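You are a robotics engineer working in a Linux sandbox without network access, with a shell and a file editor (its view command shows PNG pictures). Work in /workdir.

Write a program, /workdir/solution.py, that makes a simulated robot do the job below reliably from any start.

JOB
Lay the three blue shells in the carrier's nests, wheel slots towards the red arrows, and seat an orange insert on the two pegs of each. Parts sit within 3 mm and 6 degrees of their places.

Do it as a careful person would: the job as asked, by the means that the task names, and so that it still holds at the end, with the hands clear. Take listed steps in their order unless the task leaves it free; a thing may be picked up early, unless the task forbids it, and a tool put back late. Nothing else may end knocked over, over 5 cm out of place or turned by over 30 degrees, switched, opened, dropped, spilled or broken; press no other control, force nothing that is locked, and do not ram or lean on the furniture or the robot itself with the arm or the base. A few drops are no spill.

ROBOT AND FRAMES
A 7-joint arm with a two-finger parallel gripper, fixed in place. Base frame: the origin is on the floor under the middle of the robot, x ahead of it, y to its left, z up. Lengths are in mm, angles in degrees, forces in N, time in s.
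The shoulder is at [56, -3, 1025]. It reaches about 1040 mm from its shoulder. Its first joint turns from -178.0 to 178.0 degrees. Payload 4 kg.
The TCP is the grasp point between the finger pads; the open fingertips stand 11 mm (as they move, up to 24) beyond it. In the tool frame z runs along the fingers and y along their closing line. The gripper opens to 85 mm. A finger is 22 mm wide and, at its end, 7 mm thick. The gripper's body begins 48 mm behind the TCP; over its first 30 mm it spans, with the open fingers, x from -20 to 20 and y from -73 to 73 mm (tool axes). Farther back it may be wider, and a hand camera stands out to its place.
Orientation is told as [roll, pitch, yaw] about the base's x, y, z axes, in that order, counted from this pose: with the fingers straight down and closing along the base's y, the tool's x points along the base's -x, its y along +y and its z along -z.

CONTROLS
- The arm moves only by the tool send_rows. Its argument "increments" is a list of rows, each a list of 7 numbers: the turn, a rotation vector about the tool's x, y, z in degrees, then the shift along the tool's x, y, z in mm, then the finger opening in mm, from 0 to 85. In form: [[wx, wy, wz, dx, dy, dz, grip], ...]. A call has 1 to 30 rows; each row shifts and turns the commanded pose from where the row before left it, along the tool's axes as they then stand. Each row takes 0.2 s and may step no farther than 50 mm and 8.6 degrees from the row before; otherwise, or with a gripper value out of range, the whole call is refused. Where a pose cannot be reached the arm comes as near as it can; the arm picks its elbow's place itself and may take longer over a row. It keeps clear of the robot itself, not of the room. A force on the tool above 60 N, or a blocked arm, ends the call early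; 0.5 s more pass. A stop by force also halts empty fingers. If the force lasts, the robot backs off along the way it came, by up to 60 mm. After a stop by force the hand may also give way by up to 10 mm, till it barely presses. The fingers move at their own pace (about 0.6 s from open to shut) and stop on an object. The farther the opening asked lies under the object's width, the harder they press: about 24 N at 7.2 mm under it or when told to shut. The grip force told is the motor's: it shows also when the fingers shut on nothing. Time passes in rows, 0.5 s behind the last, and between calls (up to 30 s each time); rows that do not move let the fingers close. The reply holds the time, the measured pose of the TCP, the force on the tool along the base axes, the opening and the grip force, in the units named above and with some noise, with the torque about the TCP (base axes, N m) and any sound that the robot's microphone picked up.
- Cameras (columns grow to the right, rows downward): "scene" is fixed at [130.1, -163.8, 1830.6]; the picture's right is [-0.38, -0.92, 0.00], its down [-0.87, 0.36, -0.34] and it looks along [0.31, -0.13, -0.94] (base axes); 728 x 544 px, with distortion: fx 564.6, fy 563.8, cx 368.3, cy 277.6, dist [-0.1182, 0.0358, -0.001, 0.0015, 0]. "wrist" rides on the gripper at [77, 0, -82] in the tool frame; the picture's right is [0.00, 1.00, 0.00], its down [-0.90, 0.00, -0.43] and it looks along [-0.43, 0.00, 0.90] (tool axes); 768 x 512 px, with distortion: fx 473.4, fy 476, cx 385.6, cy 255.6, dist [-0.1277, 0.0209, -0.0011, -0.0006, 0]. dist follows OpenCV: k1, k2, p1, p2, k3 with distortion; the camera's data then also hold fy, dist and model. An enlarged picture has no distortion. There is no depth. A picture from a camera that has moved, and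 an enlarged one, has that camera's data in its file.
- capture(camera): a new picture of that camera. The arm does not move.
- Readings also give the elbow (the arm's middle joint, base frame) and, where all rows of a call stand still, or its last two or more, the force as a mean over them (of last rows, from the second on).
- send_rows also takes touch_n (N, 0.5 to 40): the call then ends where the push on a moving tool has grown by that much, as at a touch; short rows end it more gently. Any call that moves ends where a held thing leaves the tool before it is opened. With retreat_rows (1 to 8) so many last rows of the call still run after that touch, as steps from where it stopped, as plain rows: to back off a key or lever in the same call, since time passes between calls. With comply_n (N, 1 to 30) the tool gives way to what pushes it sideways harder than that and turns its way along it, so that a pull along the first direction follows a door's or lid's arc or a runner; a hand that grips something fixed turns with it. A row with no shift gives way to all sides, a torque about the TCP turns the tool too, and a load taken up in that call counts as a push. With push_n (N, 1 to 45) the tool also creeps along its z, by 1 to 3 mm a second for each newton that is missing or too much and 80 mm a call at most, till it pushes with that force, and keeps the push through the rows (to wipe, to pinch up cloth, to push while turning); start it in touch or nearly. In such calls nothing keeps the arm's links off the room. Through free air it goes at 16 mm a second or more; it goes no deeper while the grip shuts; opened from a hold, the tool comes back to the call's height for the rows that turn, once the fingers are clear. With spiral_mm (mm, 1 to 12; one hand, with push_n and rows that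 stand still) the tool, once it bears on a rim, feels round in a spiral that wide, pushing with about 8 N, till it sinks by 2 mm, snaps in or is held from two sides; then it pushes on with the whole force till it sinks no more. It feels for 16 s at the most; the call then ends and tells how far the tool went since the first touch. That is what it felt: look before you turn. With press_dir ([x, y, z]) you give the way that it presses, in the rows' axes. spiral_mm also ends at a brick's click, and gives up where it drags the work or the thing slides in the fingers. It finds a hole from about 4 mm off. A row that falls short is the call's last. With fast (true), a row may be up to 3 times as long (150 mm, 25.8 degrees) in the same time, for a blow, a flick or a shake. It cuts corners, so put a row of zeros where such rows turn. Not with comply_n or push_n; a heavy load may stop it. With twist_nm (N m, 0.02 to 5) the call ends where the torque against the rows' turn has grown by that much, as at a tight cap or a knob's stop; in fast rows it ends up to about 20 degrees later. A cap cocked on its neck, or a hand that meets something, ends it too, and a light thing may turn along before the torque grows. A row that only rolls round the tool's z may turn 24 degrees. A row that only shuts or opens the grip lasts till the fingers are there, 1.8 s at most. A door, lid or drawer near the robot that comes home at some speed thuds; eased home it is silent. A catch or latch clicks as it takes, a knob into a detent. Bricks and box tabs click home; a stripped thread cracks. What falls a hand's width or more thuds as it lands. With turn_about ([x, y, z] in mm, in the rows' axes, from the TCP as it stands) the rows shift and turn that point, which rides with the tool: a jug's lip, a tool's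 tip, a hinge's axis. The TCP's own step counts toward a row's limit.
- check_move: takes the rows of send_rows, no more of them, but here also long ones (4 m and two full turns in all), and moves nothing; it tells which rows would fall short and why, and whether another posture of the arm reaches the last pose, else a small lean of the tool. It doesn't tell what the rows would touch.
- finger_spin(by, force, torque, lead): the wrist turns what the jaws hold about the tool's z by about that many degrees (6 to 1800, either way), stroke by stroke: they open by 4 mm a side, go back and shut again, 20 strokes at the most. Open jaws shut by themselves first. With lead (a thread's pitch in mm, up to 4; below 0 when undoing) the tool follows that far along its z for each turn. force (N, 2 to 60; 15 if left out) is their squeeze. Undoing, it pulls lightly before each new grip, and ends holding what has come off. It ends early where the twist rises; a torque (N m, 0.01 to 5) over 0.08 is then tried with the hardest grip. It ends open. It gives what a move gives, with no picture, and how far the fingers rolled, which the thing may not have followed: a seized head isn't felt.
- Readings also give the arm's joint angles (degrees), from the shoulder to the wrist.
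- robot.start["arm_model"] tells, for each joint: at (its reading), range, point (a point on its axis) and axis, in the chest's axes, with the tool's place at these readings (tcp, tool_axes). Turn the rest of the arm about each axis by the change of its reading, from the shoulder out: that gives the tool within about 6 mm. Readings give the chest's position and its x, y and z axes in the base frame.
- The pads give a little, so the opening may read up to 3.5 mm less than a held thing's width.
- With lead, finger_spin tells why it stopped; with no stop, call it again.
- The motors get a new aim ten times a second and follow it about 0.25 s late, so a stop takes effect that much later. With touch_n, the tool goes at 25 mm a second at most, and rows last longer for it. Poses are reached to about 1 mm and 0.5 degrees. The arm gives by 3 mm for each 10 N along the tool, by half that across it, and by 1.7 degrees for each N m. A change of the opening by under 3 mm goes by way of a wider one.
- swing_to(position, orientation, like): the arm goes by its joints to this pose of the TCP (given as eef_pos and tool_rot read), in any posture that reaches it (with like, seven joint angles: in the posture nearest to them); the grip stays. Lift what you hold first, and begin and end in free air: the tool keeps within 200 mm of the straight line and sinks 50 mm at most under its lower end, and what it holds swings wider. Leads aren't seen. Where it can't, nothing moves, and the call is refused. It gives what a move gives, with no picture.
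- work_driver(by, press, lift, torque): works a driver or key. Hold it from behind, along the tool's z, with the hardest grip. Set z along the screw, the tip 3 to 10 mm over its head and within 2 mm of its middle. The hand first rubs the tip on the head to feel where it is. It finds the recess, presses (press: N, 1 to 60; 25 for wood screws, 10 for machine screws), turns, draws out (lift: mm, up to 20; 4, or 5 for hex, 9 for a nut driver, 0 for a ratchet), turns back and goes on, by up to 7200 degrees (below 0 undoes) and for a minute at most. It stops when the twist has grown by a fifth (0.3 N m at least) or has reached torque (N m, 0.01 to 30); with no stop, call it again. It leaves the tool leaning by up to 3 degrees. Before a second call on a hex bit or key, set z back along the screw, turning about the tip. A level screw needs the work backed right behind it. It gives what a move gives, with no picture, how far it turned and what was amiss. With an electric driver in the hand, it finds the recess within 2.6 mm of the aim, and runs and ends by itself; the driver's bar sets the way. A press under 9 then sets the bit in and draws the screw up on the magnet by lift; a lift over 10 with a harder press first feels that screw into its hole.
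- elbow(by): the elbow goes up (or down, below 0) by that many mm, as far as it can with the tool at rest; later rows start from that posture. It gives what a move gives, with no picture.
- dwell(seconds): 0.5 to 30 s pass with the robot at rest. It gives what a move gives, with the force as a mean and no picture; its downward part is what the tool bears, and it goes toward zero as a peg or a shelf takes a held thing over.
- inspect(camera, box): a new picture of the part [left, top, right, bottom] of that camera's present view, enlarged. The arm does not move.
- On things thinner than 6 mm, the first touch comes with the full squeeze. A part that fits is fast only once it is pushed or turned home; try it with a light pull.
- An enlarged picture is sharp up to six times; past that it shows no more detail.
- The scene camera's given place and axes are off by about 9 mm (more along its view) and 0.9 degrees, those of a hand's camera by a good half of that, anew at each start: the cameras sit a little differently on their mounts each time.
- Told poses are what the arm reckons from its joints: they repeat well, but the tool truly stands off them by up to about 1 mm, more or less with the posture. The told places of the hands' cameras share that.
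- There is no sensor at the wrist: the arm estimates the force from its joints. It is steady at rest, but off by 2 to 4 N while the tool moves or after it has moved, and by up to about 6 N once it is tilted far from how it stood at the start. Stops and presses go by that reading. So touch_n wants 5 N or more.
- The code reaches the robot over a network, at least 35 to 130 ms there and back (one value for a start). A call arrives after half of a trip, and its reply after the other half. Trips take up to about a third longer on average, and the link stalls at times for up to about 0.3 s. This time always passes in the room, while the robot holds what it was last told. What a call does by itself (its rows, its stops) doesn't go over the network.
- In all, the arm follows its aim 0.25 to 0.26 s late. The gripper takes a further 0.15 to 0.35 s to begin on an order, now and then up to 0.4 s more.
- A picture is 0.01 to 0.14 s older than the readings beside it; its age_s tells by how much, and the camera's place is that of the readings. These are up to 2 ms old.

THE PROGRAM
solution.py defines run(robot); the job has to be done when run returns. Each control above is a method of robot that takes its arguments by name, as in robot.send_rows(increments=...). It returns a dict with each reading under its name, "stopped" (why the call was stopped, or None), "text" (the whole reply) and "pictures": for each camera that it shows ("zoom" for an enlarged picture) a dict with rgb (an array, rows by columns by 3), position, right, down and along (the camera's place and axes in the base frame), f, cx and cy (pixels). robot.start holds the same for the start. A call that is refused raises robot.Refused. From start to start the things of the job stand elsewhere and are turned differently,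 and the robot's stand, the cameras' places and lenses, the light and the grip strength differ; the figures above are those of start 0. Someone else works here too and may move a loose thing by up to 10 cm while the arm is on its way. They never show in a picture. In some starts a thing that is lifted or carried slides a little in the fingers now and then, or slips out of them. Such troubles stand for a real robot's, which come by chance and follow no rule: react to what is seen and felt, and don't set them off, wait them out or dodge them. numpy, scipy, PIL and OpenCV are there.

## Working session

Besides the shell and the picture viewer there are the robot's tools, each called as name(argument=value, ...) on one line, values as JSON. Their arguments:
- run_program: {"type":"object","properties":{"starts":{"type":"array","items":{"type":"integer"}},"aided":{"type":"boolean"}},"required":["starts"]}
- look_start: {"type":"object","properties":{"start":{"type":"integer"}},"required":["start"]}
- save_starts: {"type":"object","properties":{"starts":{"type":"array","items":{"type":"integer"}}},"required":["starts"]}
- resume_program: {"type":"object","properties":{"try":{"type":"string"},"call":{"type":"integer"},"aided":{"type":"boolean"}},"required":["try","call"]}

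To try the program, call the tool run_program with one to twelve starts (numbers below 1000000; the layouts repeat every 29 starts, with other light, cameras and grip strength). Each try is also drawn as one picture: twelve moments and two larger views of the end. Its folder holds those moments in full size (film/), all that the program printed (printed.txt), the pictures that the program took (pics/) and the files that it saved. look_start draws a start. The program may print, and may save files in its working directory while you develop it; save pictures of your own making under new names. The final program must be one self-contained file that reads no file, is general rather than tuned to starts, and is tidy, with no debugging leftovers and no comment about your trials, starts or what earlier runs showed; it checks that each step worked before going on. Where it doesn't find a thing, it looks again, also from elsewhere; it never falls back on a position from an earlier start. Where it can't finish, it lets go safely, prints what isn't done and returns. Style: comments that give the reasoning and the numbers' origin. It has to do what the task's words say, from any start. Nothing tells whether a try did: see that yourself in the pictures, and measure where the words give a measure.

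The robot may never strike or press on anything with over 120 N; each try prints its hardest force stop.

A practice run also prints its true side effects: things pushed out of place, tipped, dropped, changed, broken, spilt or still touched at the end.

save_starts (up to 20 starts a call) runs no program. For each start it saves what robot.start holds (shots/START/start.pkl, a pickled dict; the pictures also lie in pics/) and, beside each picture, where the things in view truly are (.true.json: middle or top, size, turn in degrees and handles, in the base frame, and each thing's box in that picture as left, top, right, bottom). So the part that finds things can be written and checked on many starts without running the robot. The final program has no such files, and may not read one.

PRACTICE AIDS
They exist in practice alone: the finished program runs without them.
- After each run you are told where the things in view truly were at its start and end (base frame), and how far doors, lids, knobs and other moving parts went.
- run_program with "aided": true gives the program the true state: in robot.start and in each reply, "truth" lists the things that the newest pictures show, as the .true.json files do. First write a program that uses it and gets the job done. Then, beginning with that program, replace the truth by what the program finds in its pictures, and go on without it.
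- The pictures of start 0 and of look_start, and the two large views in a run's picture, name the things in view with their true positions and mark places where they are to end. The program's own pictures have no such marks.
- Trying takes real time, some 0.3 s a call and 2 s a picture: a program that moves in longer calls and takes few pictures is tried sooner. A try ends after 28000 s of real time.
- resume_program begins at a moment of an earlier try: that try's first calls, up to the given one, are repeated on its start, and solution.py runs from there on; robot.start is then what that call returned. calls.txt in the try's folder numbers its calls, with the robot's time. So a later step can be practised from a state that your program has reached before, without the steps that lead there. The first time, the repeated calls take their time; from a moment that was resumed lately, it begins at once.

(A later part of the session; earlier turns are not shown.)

View /tmp/m0.png

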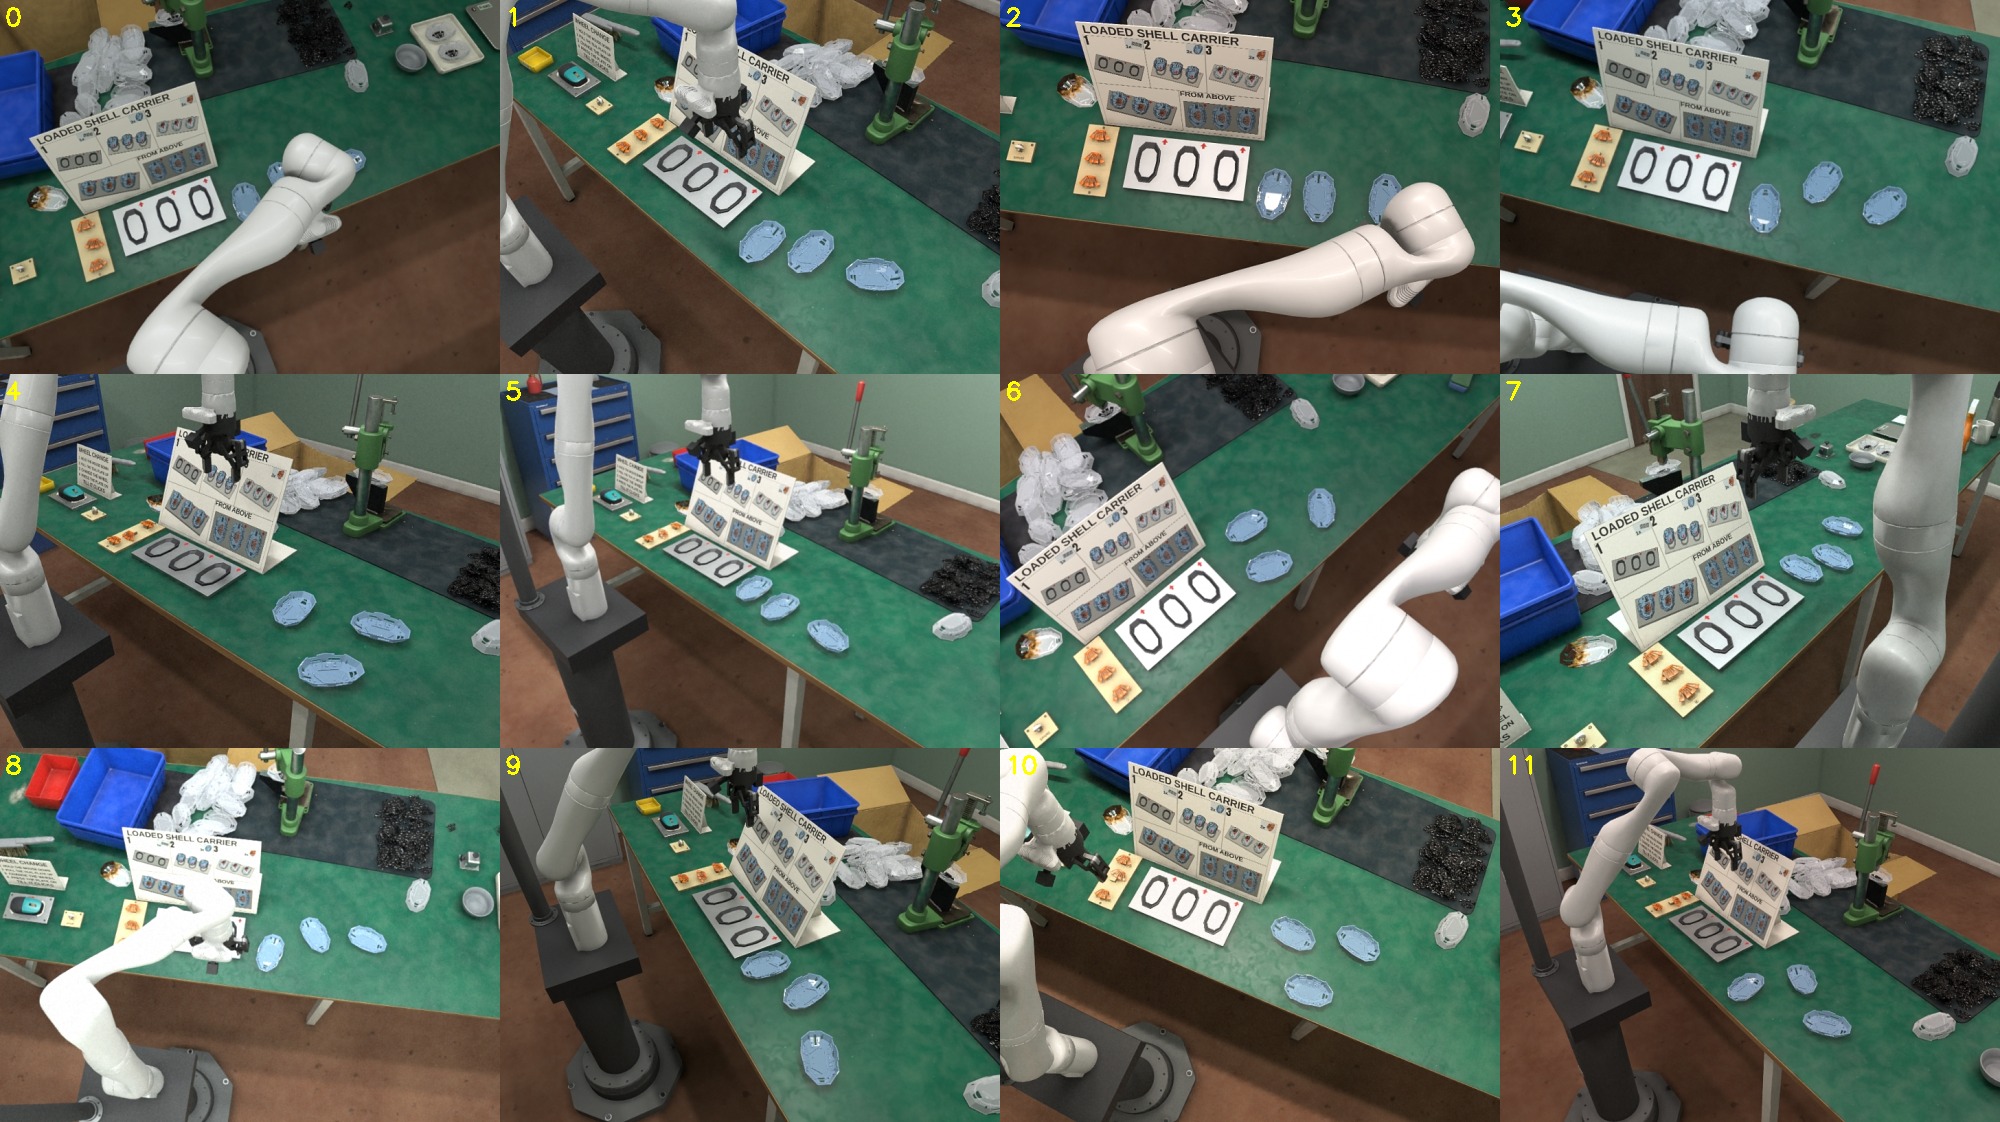

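View /tmp/m1.png

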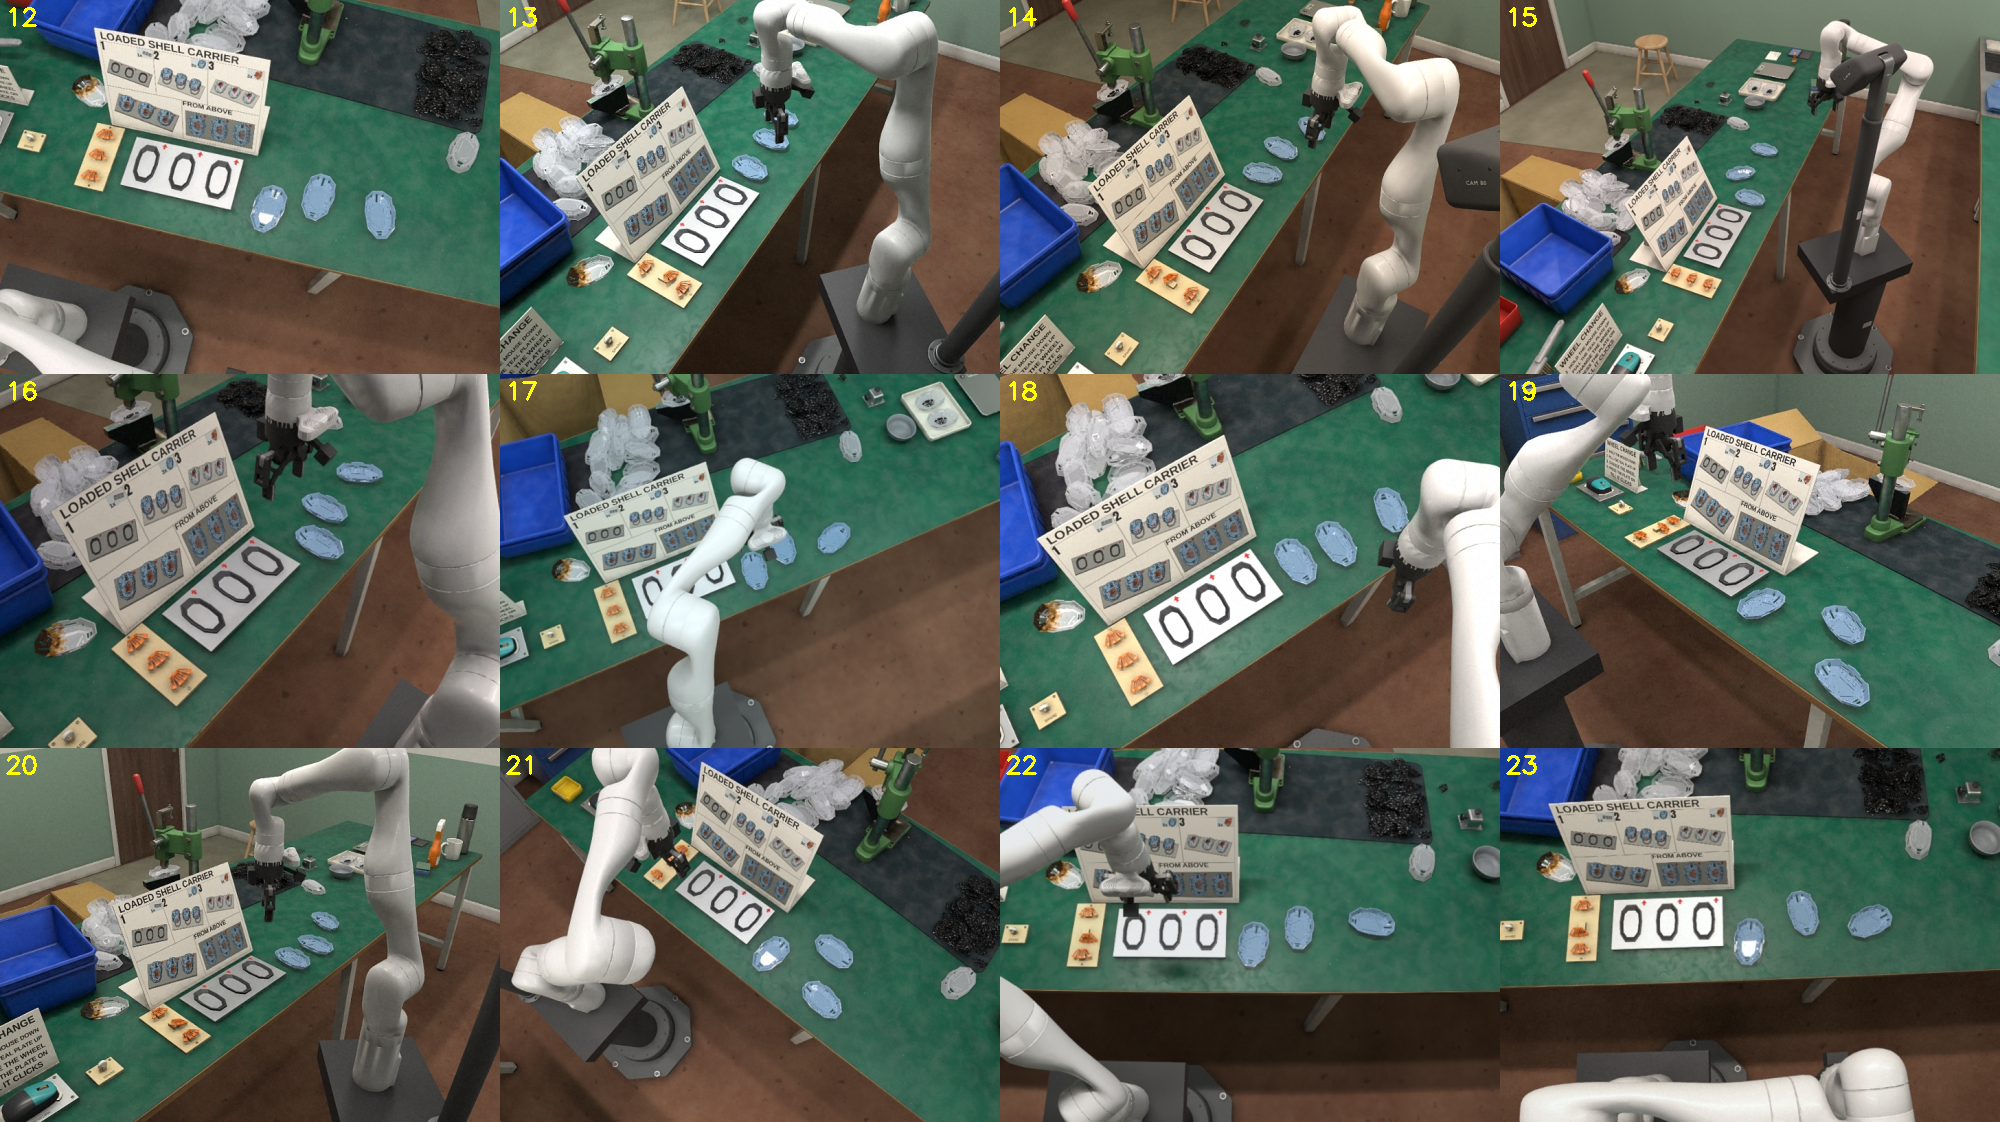

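```bash
mkdir -p /workdir/dev; cd /workdir; cat > dev/base.py <<'EOF'
import numpy as np, cv2, pickle
from scipy.spatial.transform import Rotation as Rot
R0=np.diag([-1.,1.,-1.])
def rot_of(rpy): return Rot.from_euler('xyz',rpy,degrees=True).as_matrix()@R0
def down(yaw,pitch=0,roll=0): return rot_of([roll,pitch,yaw])
class Arm:
    def __init__(s,robot):
        s.r=robot; s.last=robot.start; s.p=np.array(s.last['eef_pos'],float); s.R=rot_of(s.last['tool_rot']); s.g=85; s.n=0
    def rows(s,p,R,g,step=45,turn=8):
        rv=Rot.from_matrix(s.R.T@R).as_rotvec(degrees=True)
        d=np.array(p,float)-s.p
        n=int(max(1,np.ceil(np.linalg.norm(d)/step),np.ceil(np.linalg.norm(rv)/turn)))
        out=[];Rc=s.R
        for i in range(n):
            out.append([*map(float,rv/n),*map(float,Rc.T@d/n),float(g)])
            Rc=Rc@Rot.from_rotvec(rv/n,degrees=True).as_matrix()
        return out
    def go(s,p,R=None,g=None,step=45,still=0,**kw):
        R=s.R if R is None else R
        g=s.g if g is None else g
        rows=s.rows(p,R,g,step)+[[0,0,0,0,0,0,float(g)]]*still
        for i in range(0,len(rows),30):
            s.last=s.r.send_rows(increments=rows[i:i+30],**kw)
            if s.last['stopped']: break
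        s.g=g
        if s.last['stopped']:
            s.p=np.array(s.last['eef_pos'],float); s.R=rot_of(s.last['tool_rot'])
        else: s.p=np.array(p,float); s.R=R
        L=s.last
        print('go',np.round(p,1),'->',L['eef_pos'],L['tool_rot'],'F',L['ft_force'],'op',L['opening'],L['grip_force'],L['stopped'],'t',L['time'])
        return s.last
    def snap(s,name,cam='wrist',box=None):
        r=s.r.capture(camera=cam) if box is None else s.r.inspect(camera=cam,box=box)
        pickle.dump(r,open(name+'.pkl','wb'))
        return r
EOF
cat dev/base.py > solution.py; cat >> solution.py <<'EOF'
def run(robot):
    a=Arm(robot)
    T=robot.start['truth']; print(T)
    def look(name,pt,dist,yaw=0,pitch=25.5):
        R=down(yaw,pitch)
        al=R@np.array([-0.43,0,0.903]); c=np.array(pt)-al*dist
        a.go(c-R@np.array([77,0,-82.]),R,still=2)
        r=a.snap(name); print(r['text'])
    look('s1',[452,-296,774],260)
    print(a.last['text'], a.last.keys(), a.last['pictures'].keys())
    look('s1b',[452,-296,774],170)
    a.snap('s1z',box=[256,100,512,270])
    a.snap('s1z2',box=[256,240,512,410])
    look('s1c',[452,-296,774],170,0,0)
    look('s1d',[452,-296,774],170,0,-20)
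    look('c0',[505,-75,774],330,0,10)
    a.snap('card','scene',box=[40,110,330,327])
    look('c1',[505,-75,774],180,0,10)
    look('card1',[640,-50,860],260,0,-25)
    look('i0',[500,155,774],260,0,10)
    look('i1',[500,155,774],180,0,10)
    look('i2',[470,155,774],170,0,-20)
    a.snap('i2z',box=[256,160,512,330])
    a.go([450,160,950],down(-45))
    look('i3',[500,155,774],170,-90,-20)
EOF
```

```text
(no output)
```

run_program(starts=[0], aided=true)

```text
start 0: the program ran to its end; ended at 22 s after 27 calls; force stops 0; side effects: none; picture: runs/003_start0/film.png
truly, at the start (base frame, mm): blue mouse shell middle [452.0, -296.0, 774.0], turned -7.0 degrees; orange button insert middle [438.0, 156.0, 780.0], turned -82.0 degrees; blue mouse shell middle [476.0, -425.0, 774.0], turned 9.0 degrees; orange button insert middle [499.0, 150.0, 779.0], turned -97.0 degrees; blue mouse shell middle [458.0, -622.0, 774.0], turned 96.0 degrees; orange button insert middle [562.0, 160.0, 780.0], turned -89.0 degrees; shell carrier middle [505.0, -75.0, 769.0], turned -90.0 degrees
truly, at the end (base frame, mm): blue mouse shell middle [452.0, -296.0, 774.0], turned -7.0 degrees; orange button insert middle [438.0, 156.0, 780.0], turned -82.0 degrees; blue mouse shell middle [476.0, -425.0, 774.0], turned 9.0 degrees; orange button insert middle [499.0, 150.0, 779.0], turned -97.0 degrees; blue mouse shell middle [458.0, -622.0, 774.0], turned 96.0 degrees; orange button insert middle [562.0, 160.0, 780.0], turned -89.0 degrees; new scroll wheel middle [506.0, 370.0, 781.0], turned -90.0 degrees; shell carrier middle [505.0, -75.0, 769.0], turned -90.0 degrees; scorched mouse shell middle [680.0, 250.0, 774.0], turned 62.0 degrees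; leaflet middle [677.0, -50.0, 902.0], turned -90.0 degrees
: [458.0, -622.0, 774.0], 'size': [128.0, 80.0, 28.0], 'yaw': 96.0, 'tilt': 0, 'foot_top_z': [760.0, 788.0]}, {'name': 'orange button insert', 'centre': [562.0, 160.0, 780.0], 'size': [56.0, 28.0, 4.0], 'yaw': -89.0, 'tilt': 0, 'foot_top_z': [778.0, 782.0]}, {'name': 'shell carrier', 'centre': [505.0, -75.0, 769.0], 'size': [304.0, 144.0, 18.0], 'yaw': -90.0, 'tilt': 0, 'foot_top_z': [760.0, 777.0]}]
go [ 486.4 -296.   926.9] -> [486.1, -295.2, 926.8] [-0.1, 25.6, -0.1] F [-1.5, 0.6, 0.1] op 85.1 0.1 None t 2.0
taken
time: 2.0
eef_pos: [486.1, -295.2, 926.8]
tool_rot: [-0.1, 25.6, -0.1]
ft_force: [-1.5, 0.6, 0.1]
mean force: [-1.03, 0.52, 0.51]
ft_torque: [0.01, -0.06, -0.17]
opening: 85.1
grip_force: 0.1
joint angles: [-27.1, 51.4, 2.0, 53.5, 10.5, 97.7, -152.1]
elbow: [349.8, -155.1, 1287.0]
joints allow a turn about the tool's z of: [50.0, -350.0]
chest position: [-0.1, -0.2, 1024.8]
chest axes: [[1.0, 0.0, 0.0], [0.0, 1.0, 0.0], [0.0, 0.0, 1.0]] dict_keys(['stopped', 'text', 'time', 'eef_pos', 'tool_rot', 'ft_force', 'mean force', 'ft_torque', 'opening', 'grip_force', 'joint angles', 'elbow', "joints allow a turn about the tool's z of", 'chest position', 'chest axes', 'truth', 'pictures']) dict_keys([])
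go [ 486.3 -296.   836.9] -> [486.3, -296.0, 836.6] [0.0, 25.6, 0.0] F [-1.3, 0.7, 1.8] op 85.1 0.1 None t 3.6
taken
go [ 455.9 -296.   845.5] -> [455.8, -295.9, 845.5] [-0.1, 0.0, 0.0] F [-0.1, 1.5, -0.4] op 85.1 0.1 None t 5.5
taken
go [ 431.2 -296.   842.5] -> [431.0, -295.8, 842.4] [-0.1, -20.0, 0.2] F [-0.1, -1.1, -0.2] op 85.1 0.1 None t 7.1
taken
go [478.6 -75.  998. ] -> [477.9, -74.7, 997.8] [-0.2, 10.0, -0.2] F [-0.8, 0.8, 1.2] op 85.1 0.1 None t 9.5
taken
go [518.6 -75.  853.4] -> [518.6, -74.6, 852.6] [-0.2, 10.0, -0.2] F [-0.3, 0.9, -0.2] op 85.1 0.1 None t 11.4
taken
go [543.9 -50.  983.8] -> [543.2, -49.4, 983.8] [-0.2, -25.0, -0.1] F [0.0, -1.3, -0.1] op 85.1 0.1 None t 13.4
taken
go [492.3 155.  930.5] -> [491.2, 156.0, 929.7] [0.0, 9.8, 0.1] F [0.1, 0.0, 0.1] op 85.1 0.0 None t 15.5
taken
go [513.6 155.  853.4] -> [513.1, 155.2, 852.6] [0.0, 10.1, 0.2] F [-0.6, -0.1, 1.8] op 85.1 0.0 None t 16.9
taken
go [449.2 155.  842.5] -> [448.6, 155.2, 842.0] [-0.1, -19.9, -0.1] F [-0.1, -0.8, -1.1] op 85.1 0.1 None t 18.8
taken
go [450 160 950] -> [448.9, 159.6, 943.5] [0.3, -1.1, -42.4] F [-0.6, 0.3, 0.9] op 85.1 0.1 None t 21.4
go [500.  175.8 842.5] -> [449.4, 158.1, 942.2] [0.3, -1.0, -42.4] F [-1.1, -0.2, 1.6] op 85.1 0.0 None t 22.2
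taken
```

```bash
cd /workdir; ls -R runs/003_start0; cat runs/003_start0/calls.txt | cut -c1-200
```

```text
runs/003_start0:
c0.pkl
c1.pkl
calls.txt
card.pkl
card1.pkl
film
film.png
i0.pkl
i1.pkl
i2.pkl
i2z.pkl
i3.pkl
pics
printed.txt
s1.pkl
s1b.pkl
s1c.pkl
s1d.pkl
s1z.pkl
s1z2.pkl
solution.py

runs/003_start0/film:
00_0s.png
01_0s.png
02_6s.png
03_6s.png
04_11s.png
05_11s.png
06_17s.png
07_17s.png
08_22s.png
09_22s.png
10_22s.png
11_22s.png

runs/003_start0/pics:
000_scene.json
000_scene.png
000_wrist.json
000_wrist.png
002_wrist.json
002_wrist.png
004_wrist.json
004_wrist.png
005_zoom.json
005_zoom.png
006_zoom.json
006_zoom.png
009_wrist.json
009_wrist.png
011_wrist.json
011_wrist.png
013_wrist.json
013_wrist.png
014_zoom.json
014_zoom.png
017_wrist.json
017_wrist.png
019_wrist.json
019_wrist.png
021_wrist.json
021_wrist.png
024_wrist.json
024_wrist.png
026_wrist.json
026_wrist.png
027_zoom.json
027_zoom.png
031_wrist.json
031_wrist.png
1 2.0 s send_rows
2 2.0 s capture
3 3.6 s send_rows
4 3.6 s capture
5 3.7 s inspect
6 3.8 s inspect
7 5.5 s send_rows
8 5.6 s capture
9 7.1 s send_rows
10 7.2 s capture
11 9.5 s send_rows
12 9.6 s capture
13 9.6 s inspect
14 11.4 s send_rows
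15 11.4 s capture
16 13.4 s send_rows
17 13.4 s capture
18 15.5 s send_rows
19 15.6 s capture
20 16.9 s send_rows
21 17.0 s capture
22 18.8 s send_rows
23 18.9 s capture
24 18.9 s inspect
25 21.4 s send_rows
26 22.2 s send_rows
27 22.2 s capture
```

View /workdir/runs/003_start0/pics/004_wrist.png

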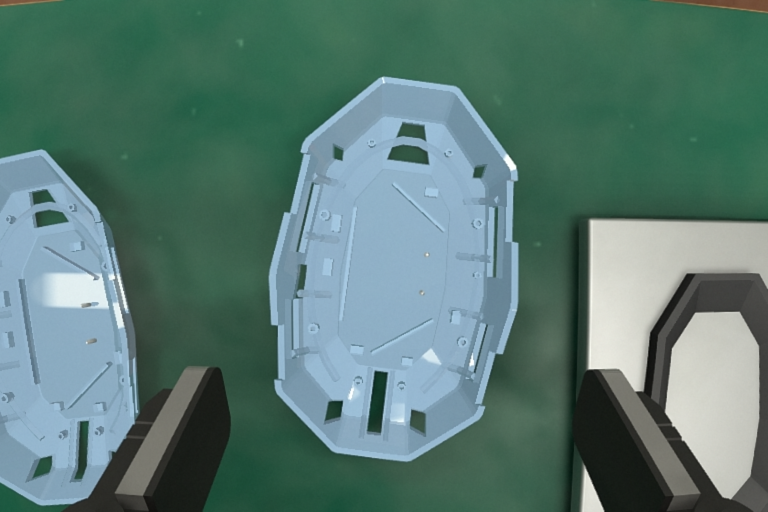

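```bash
cd /workdir; cat > dev/mont.py <<'EOF'
import sys,cv2,numpy as np
out=sys.argv[1]; cols=int(sys.argv[2]); w=int(sys.argv[3]); fs=sys.argv[4:]
ims=[]
for f in fs:
    im=cv2.imread(f); h=int(w*im.shape[0]/im.shape[1]); im=cv2.resize(im,(w,h),interpolation=cv2.INTER_AREA if w<im.shape[1] else cv2.INTER_CUBIC)
    cv2.putText(im,f.split('/')[-1],(5,16),0,0.5,(0,255,255),1); ims.append(im)
H=max(i.shape[0] for i in ims)
ims=[np.pad(i,((0,H-i.shape[0]),(0,0),(0,0))) for i in ims]
while len(ims)%cols: ims.append(np.zeros_like(ims[0]))
cv2.imwrite(out,np.vstack([np.hstack(ims[i:i+cols]) for i in range(0,len(ims),cols)]))
EOF
cd runs/003_start0/pics; python3 ../../../dev/mont.py /tmp/a.png 2 768 005_zoom.png 006_zoom.png 009_wrist.png 011_wrist.png;  python3 ../../../dev/mont.py /tmp/b.png 2 768 013_wrist.png 014_zoom.png 017_wrist.png 019_wrist.png; python3 ../../../dev/mont.py /tmp/c.png 2 768 021_wrist.png 024_wrist.png 026_wrist.png 027_zoom.png; cat 005_zoom.json
```

```text
{"position": [451.6, -295.8, 943.1], "right": [-0.0012, 1.0, -0.002], "down": [1.0, 0.0012, -0.0017], "along": [-0.0017, -0.002, -1.0], "f": 1387.9, "cx": 388.5, "cy": 466.7, "age_s": 0.042}
```

View /tmp/a.png

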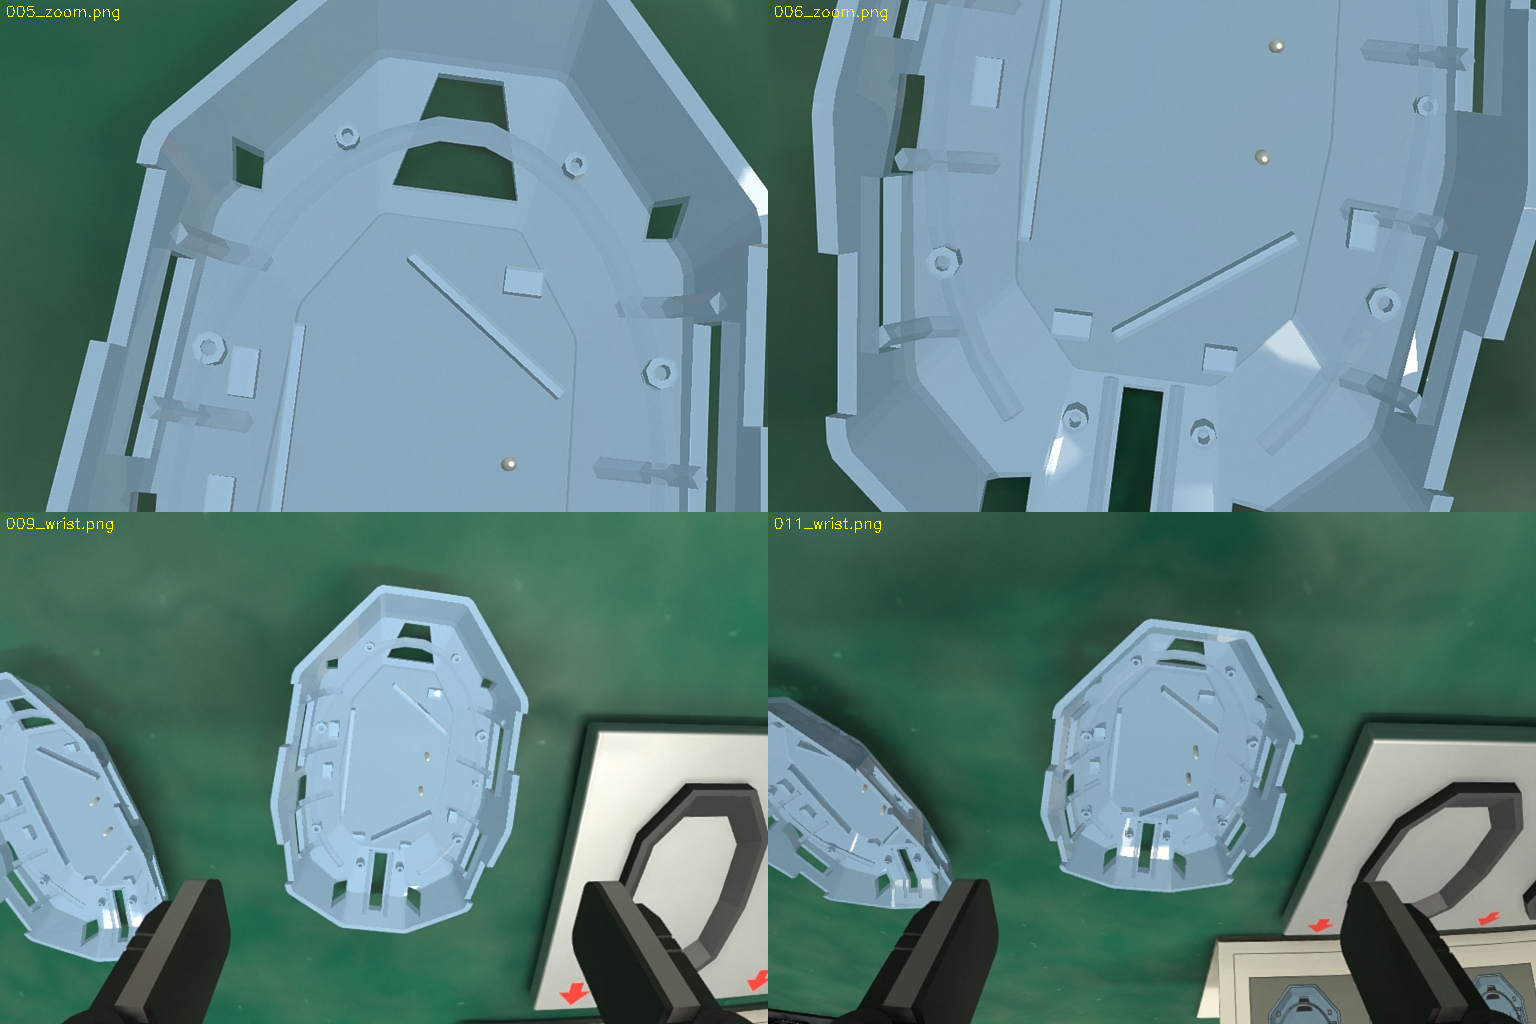

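View /tmp/b.png

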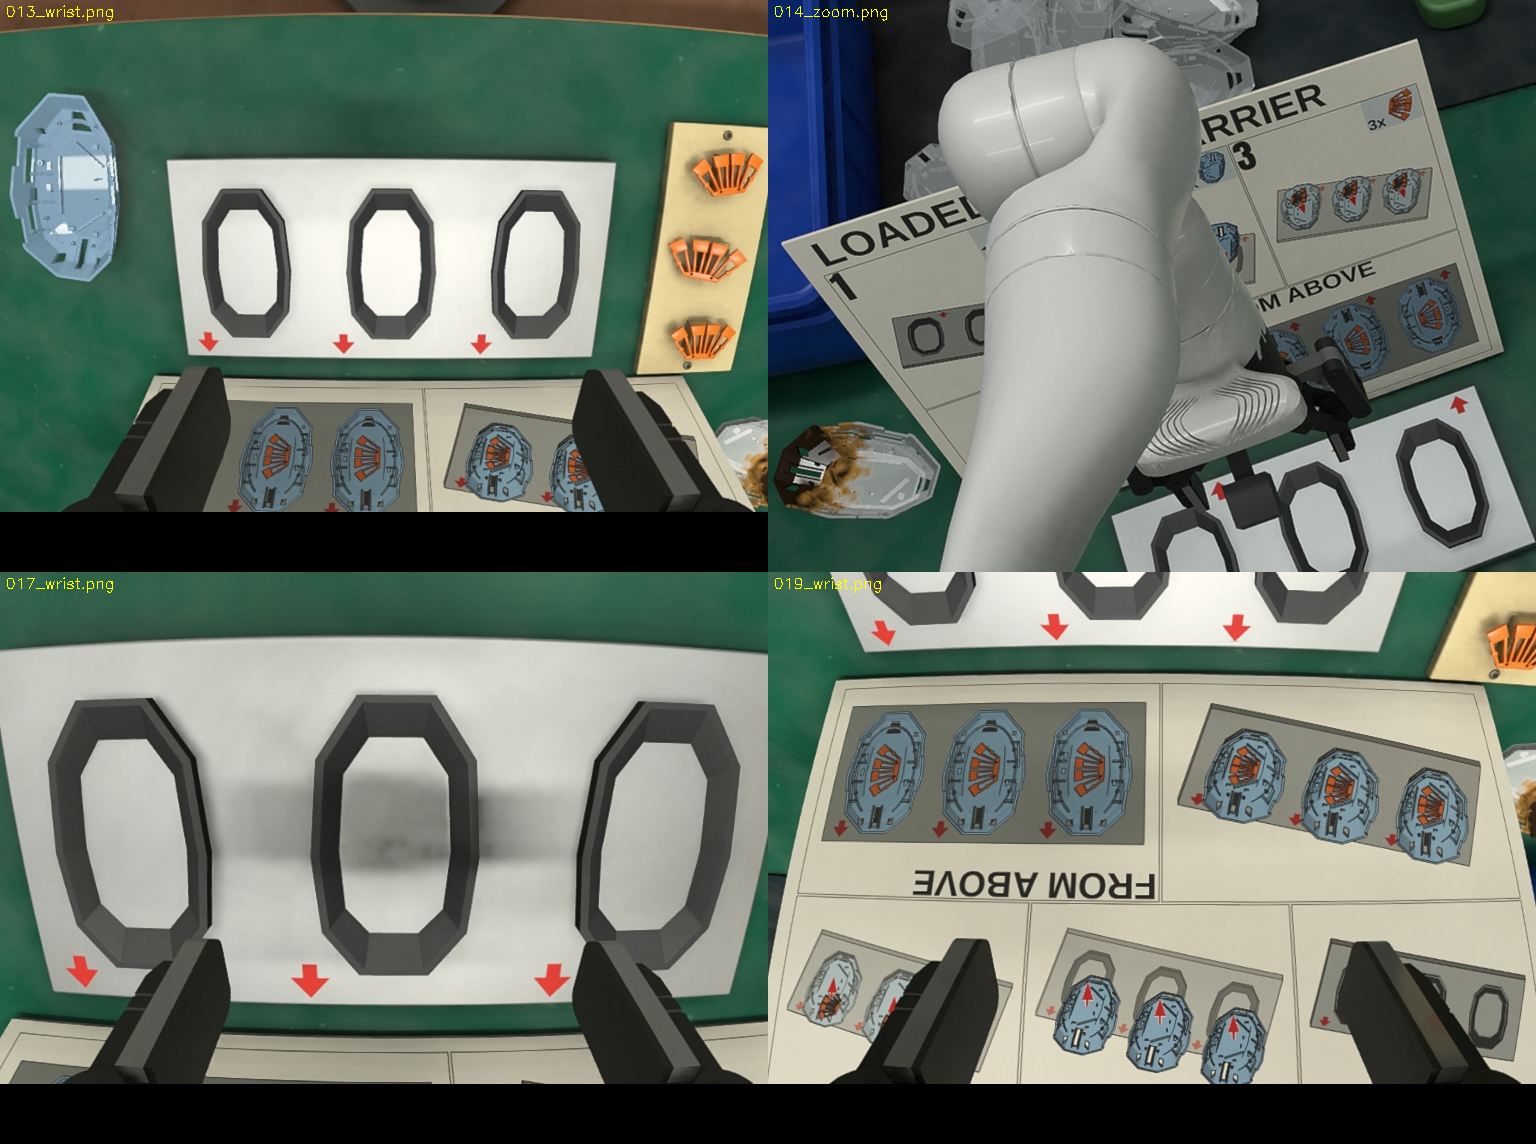

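View /tmp/c.png

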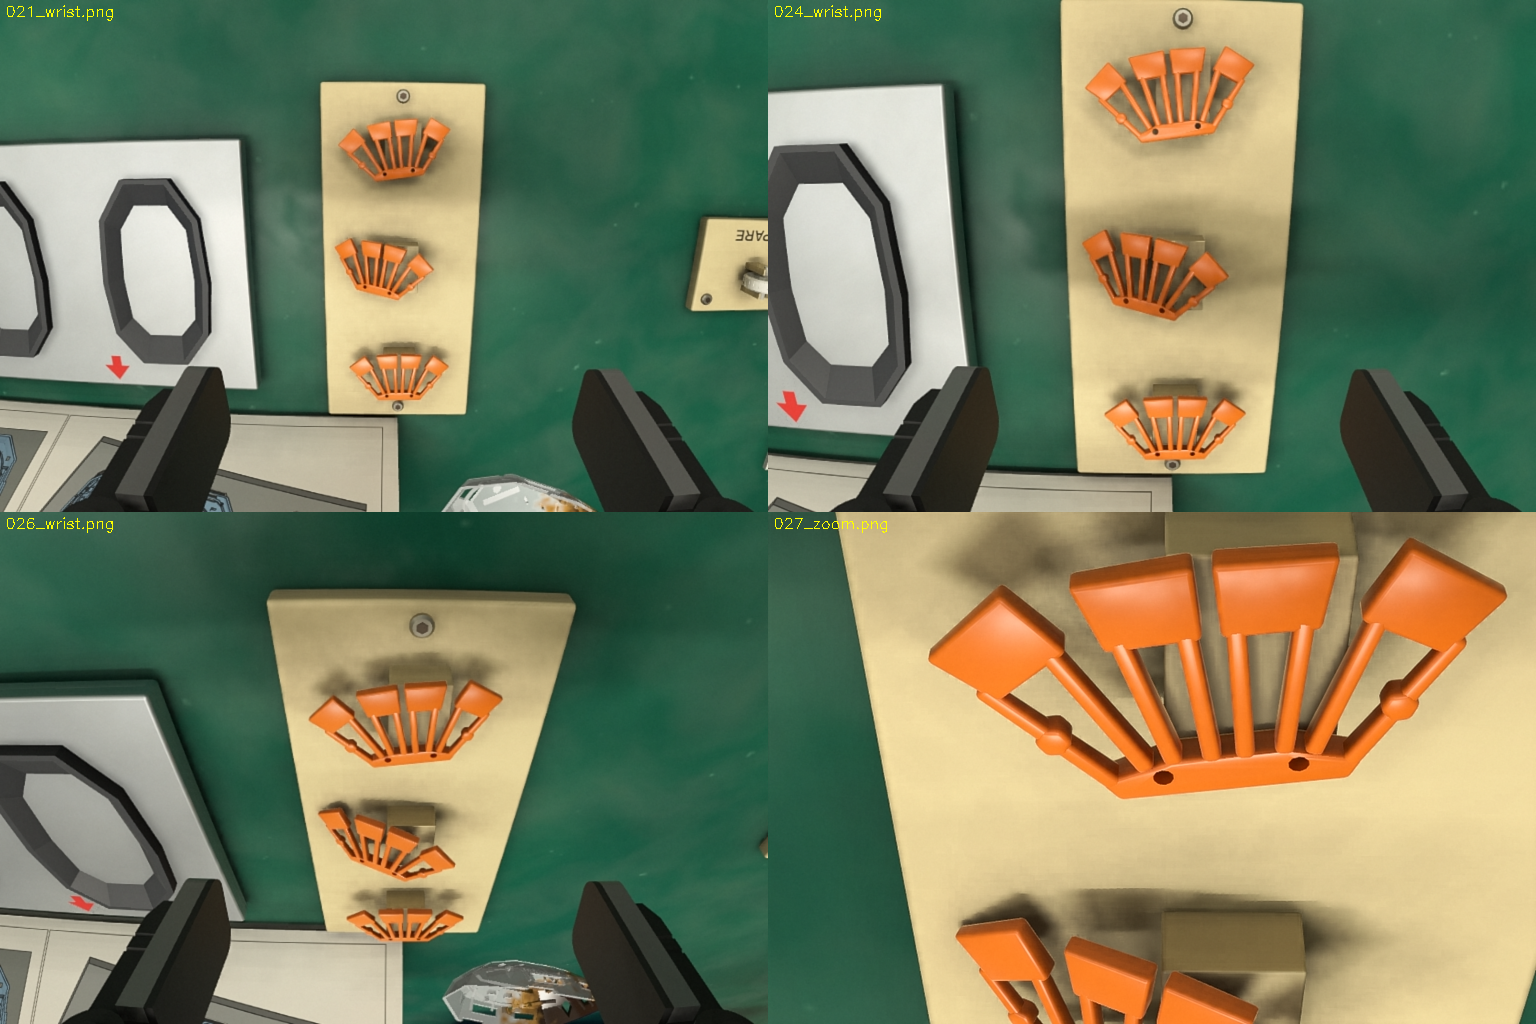

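```bash
cd /workdir; python3 -c "
import pickle,json,cv2,sys
import numpy as np
sys.path.insert(0,'dev')
from base import *
ims=[]
for s in range(29):
    d=pickle.load(open(f'shots/{s}/start.pkl','rb'))
    w=d['pictures']['wrist']; R=rot_of(d['tool_rot']); 
    if s<12: print(s,np.round(R.T@(w['position']-d['eef_pos']),1),np.round(R.T@w['along'],3),np.round(R.T@w['right'],3),w['f'],w['fy'],w['cx'],w['cy'],w['dist'],w['rgb'].shape,d['joint angles'],d['arm_model']['point'][1],d['chest position'],d['pictures']['scene']['rgb'].shape)
    if s<12: ims.append(w['rgb'][330:,:,::-1])
cv2.imwrite('/tmp/a.png',np.vstack([np.hstack(ims[i*2:i*2+2]) for i in range(6)]))
"
```

```text
0 [ 77.3   0.2 -81.4] [-0.43  -0.001  0.903] [0.002 1.    0.002] 473.4 476.0 385.6 255.6 [-0.1277  0.0209 -0.0011 -0.0006  0.    ] (512, 768, 3) [-55.1, 17.2, 0.4, 90.9, -0.1, 71.9, -124.4] [55.6, -3.1, 0.0] [-0.1, -0.2, 1024.8] (544, 728, 3)
1 [ 76.7  -0.  -81.6] [-0.429 -0.     0.903] [-0.001  1.    -0.   ] 473.4 476.0 385.6 255.6 [-0.1277  0.0209 -0.0011 -0.0006  0.    ] (512, 768, 3) [-10.9, 28.1, 33.7, 78.6, -15.6, 77.7, -135.1] [59.0, -5.3, 0.0] [-0.2, -0.0, 1024.8] (544, 728, 3)
2 [ 77.1   0.5 -81.2] [-0.43  -0.002  0.903] [-0.001  1.     0.002] 473.4 476.0 385.6 255.6 [-0.1277  0.0209 -0.0011 -0.0006  0.    ] (512, 768, 3) [-103.6, 23.0, 0.8, 80.3, -0.3, 76.7, -75.6] [54.8, 1.3, 0.0] [-0.0, -0.0, 1024.7] (544, 728, 3)
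3 [ 77.   -0.4 -81.5] [-0.431  0.     0.903] [ 0.  1. -0.] 473.4 476.0 385.6 255.6 [-0.1277  0.0209 -0.0011 -0.0006  0.    ] (512, 768, 3) [-80.9, 16.7, 0.5, 84.3, -0.2, 79.0, -98.6] [54.7, -0.8, 0.0] [0.0, 0.1, 1024.8] (544, 728, 3)
4 [ 76.9   0.4 -81.5] [-0.43   0.     0.903] [-0.     1.    -0.001] 473.4 476.0 385.6 255.6 [-0.1277  0.0209 -0.0011 -0.0006  0.    ] (512, 768, 3) [6.7, 28.5, 41.3, 79.0, -18.7, 79.4, -145.4] [60.6, -5.3, 0.0] [0.1, 0.0, 1024.9] (544, 728, 3)
5 [ 76.8  -0.3 -81.2] [-0.43   0.     0.903] [0.001 1.    0.   ] 473.4 476.0 385.6 255.6 [-0.1277  0.0209 -0.0011 -0.0006  0.    ] (512, 768, 3) [-0.4, 13.3, 33.1, 83.9, -7.3, 84.8, -146.7] [60.0, -5.4, 0.0] [-0.1, -0.1, 1024.8] (544, 728, 3)
6 [ 76.9  -0.4 -81.1] [-0.429  0.002  0.903] [ 0.002  1.    -0.002] 473.4 476.0 385.6 255.6 [-0.1277  0.0209 -0.0011 -0.0006  0.    ] (512, 768, 3) [-83.6, 14.8, 1.8, 92.1, -0.5, 73.2, -94.6] [54.7, -0.6, 0.0] [-0.0, -0.1, 1024.8] (544, 728, 3)
7 [ 76.7   0.4 -81.5] [-0.431 -0.     0.903] [0.001 1.    0.001] 473.4 476.0 385.6 255.6 [-0.1277  0.0209 -0.0011 -0.0006  0.    ] (512, 768, 3) [-0.7, 12.5, 25.2, 82.1, -5.3, 86.6, -154.1] [59.9, -5.4, 0.0] [0.2, 0.0, 1024.7] (544, 728, 3)
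8 [ 77.3  -0.3 -81.2] [-0.429  0.     0.903] [ 0.001  1.    -0.   ] 473.4 476.0 385.6 255.6 [-0.1277  0.0209 -0.0011 -0.0006  0.    ] (512, 768, 3) [-1.7, 14.3, 36.4, 86.7, -8.6, 81.9, -141.5] [59.8, -5.4, 0.0] [0.1, 0.1, 1024.8] (544, 728, 3)
9 [ 76.5  -0.3 -81.4] [-0.43   0.001  0.903] [ 0.001  1.    -0.001] 473.4 476.0 385.6 255.6 [-0.1277  0.0209 -0.0011 -0.0006  0.    ] (512, 768, 3) [-30.7, 34.8, -53.4, 78.7, 27.7, 80.1, 157.7] [57.2, -4.6, 0.0] [0.0, 0.1, 1024.7] (544, 728, 3)
10 [ 77.1   0.1 -81.5] [-0.43  -0.001  0.903] [0.    1.    0.001] 473.4 476.0 385.6 255.6 [-0.1277  0.0209 -0.0011 -0.0006  0.    ] (512, 768, 3) [-31.8, 25.5, -64.1, 91.4, 23.2, 77.9, 144.8] [57.2, -4.6, 0.0] [-0.0, -0.0, 1024.8] (544, 728, 3)
11 [ 76.6   0.1 -81.4] [-0.43  -0.001  0.903] [0.001 1.    0.001] 473.4 476.0 385.6 255.6 [-0.1277  0.0209 -0.0011 -0.0006  0.    ] (512, 768, 3) [-31.8, 35.6, -53.8, 80.2, 28.6, 78.4, 157.6] [57.2, -4.6, 0.0] [0.1, -0.1, 1024.9] (544, 728, 3)
```

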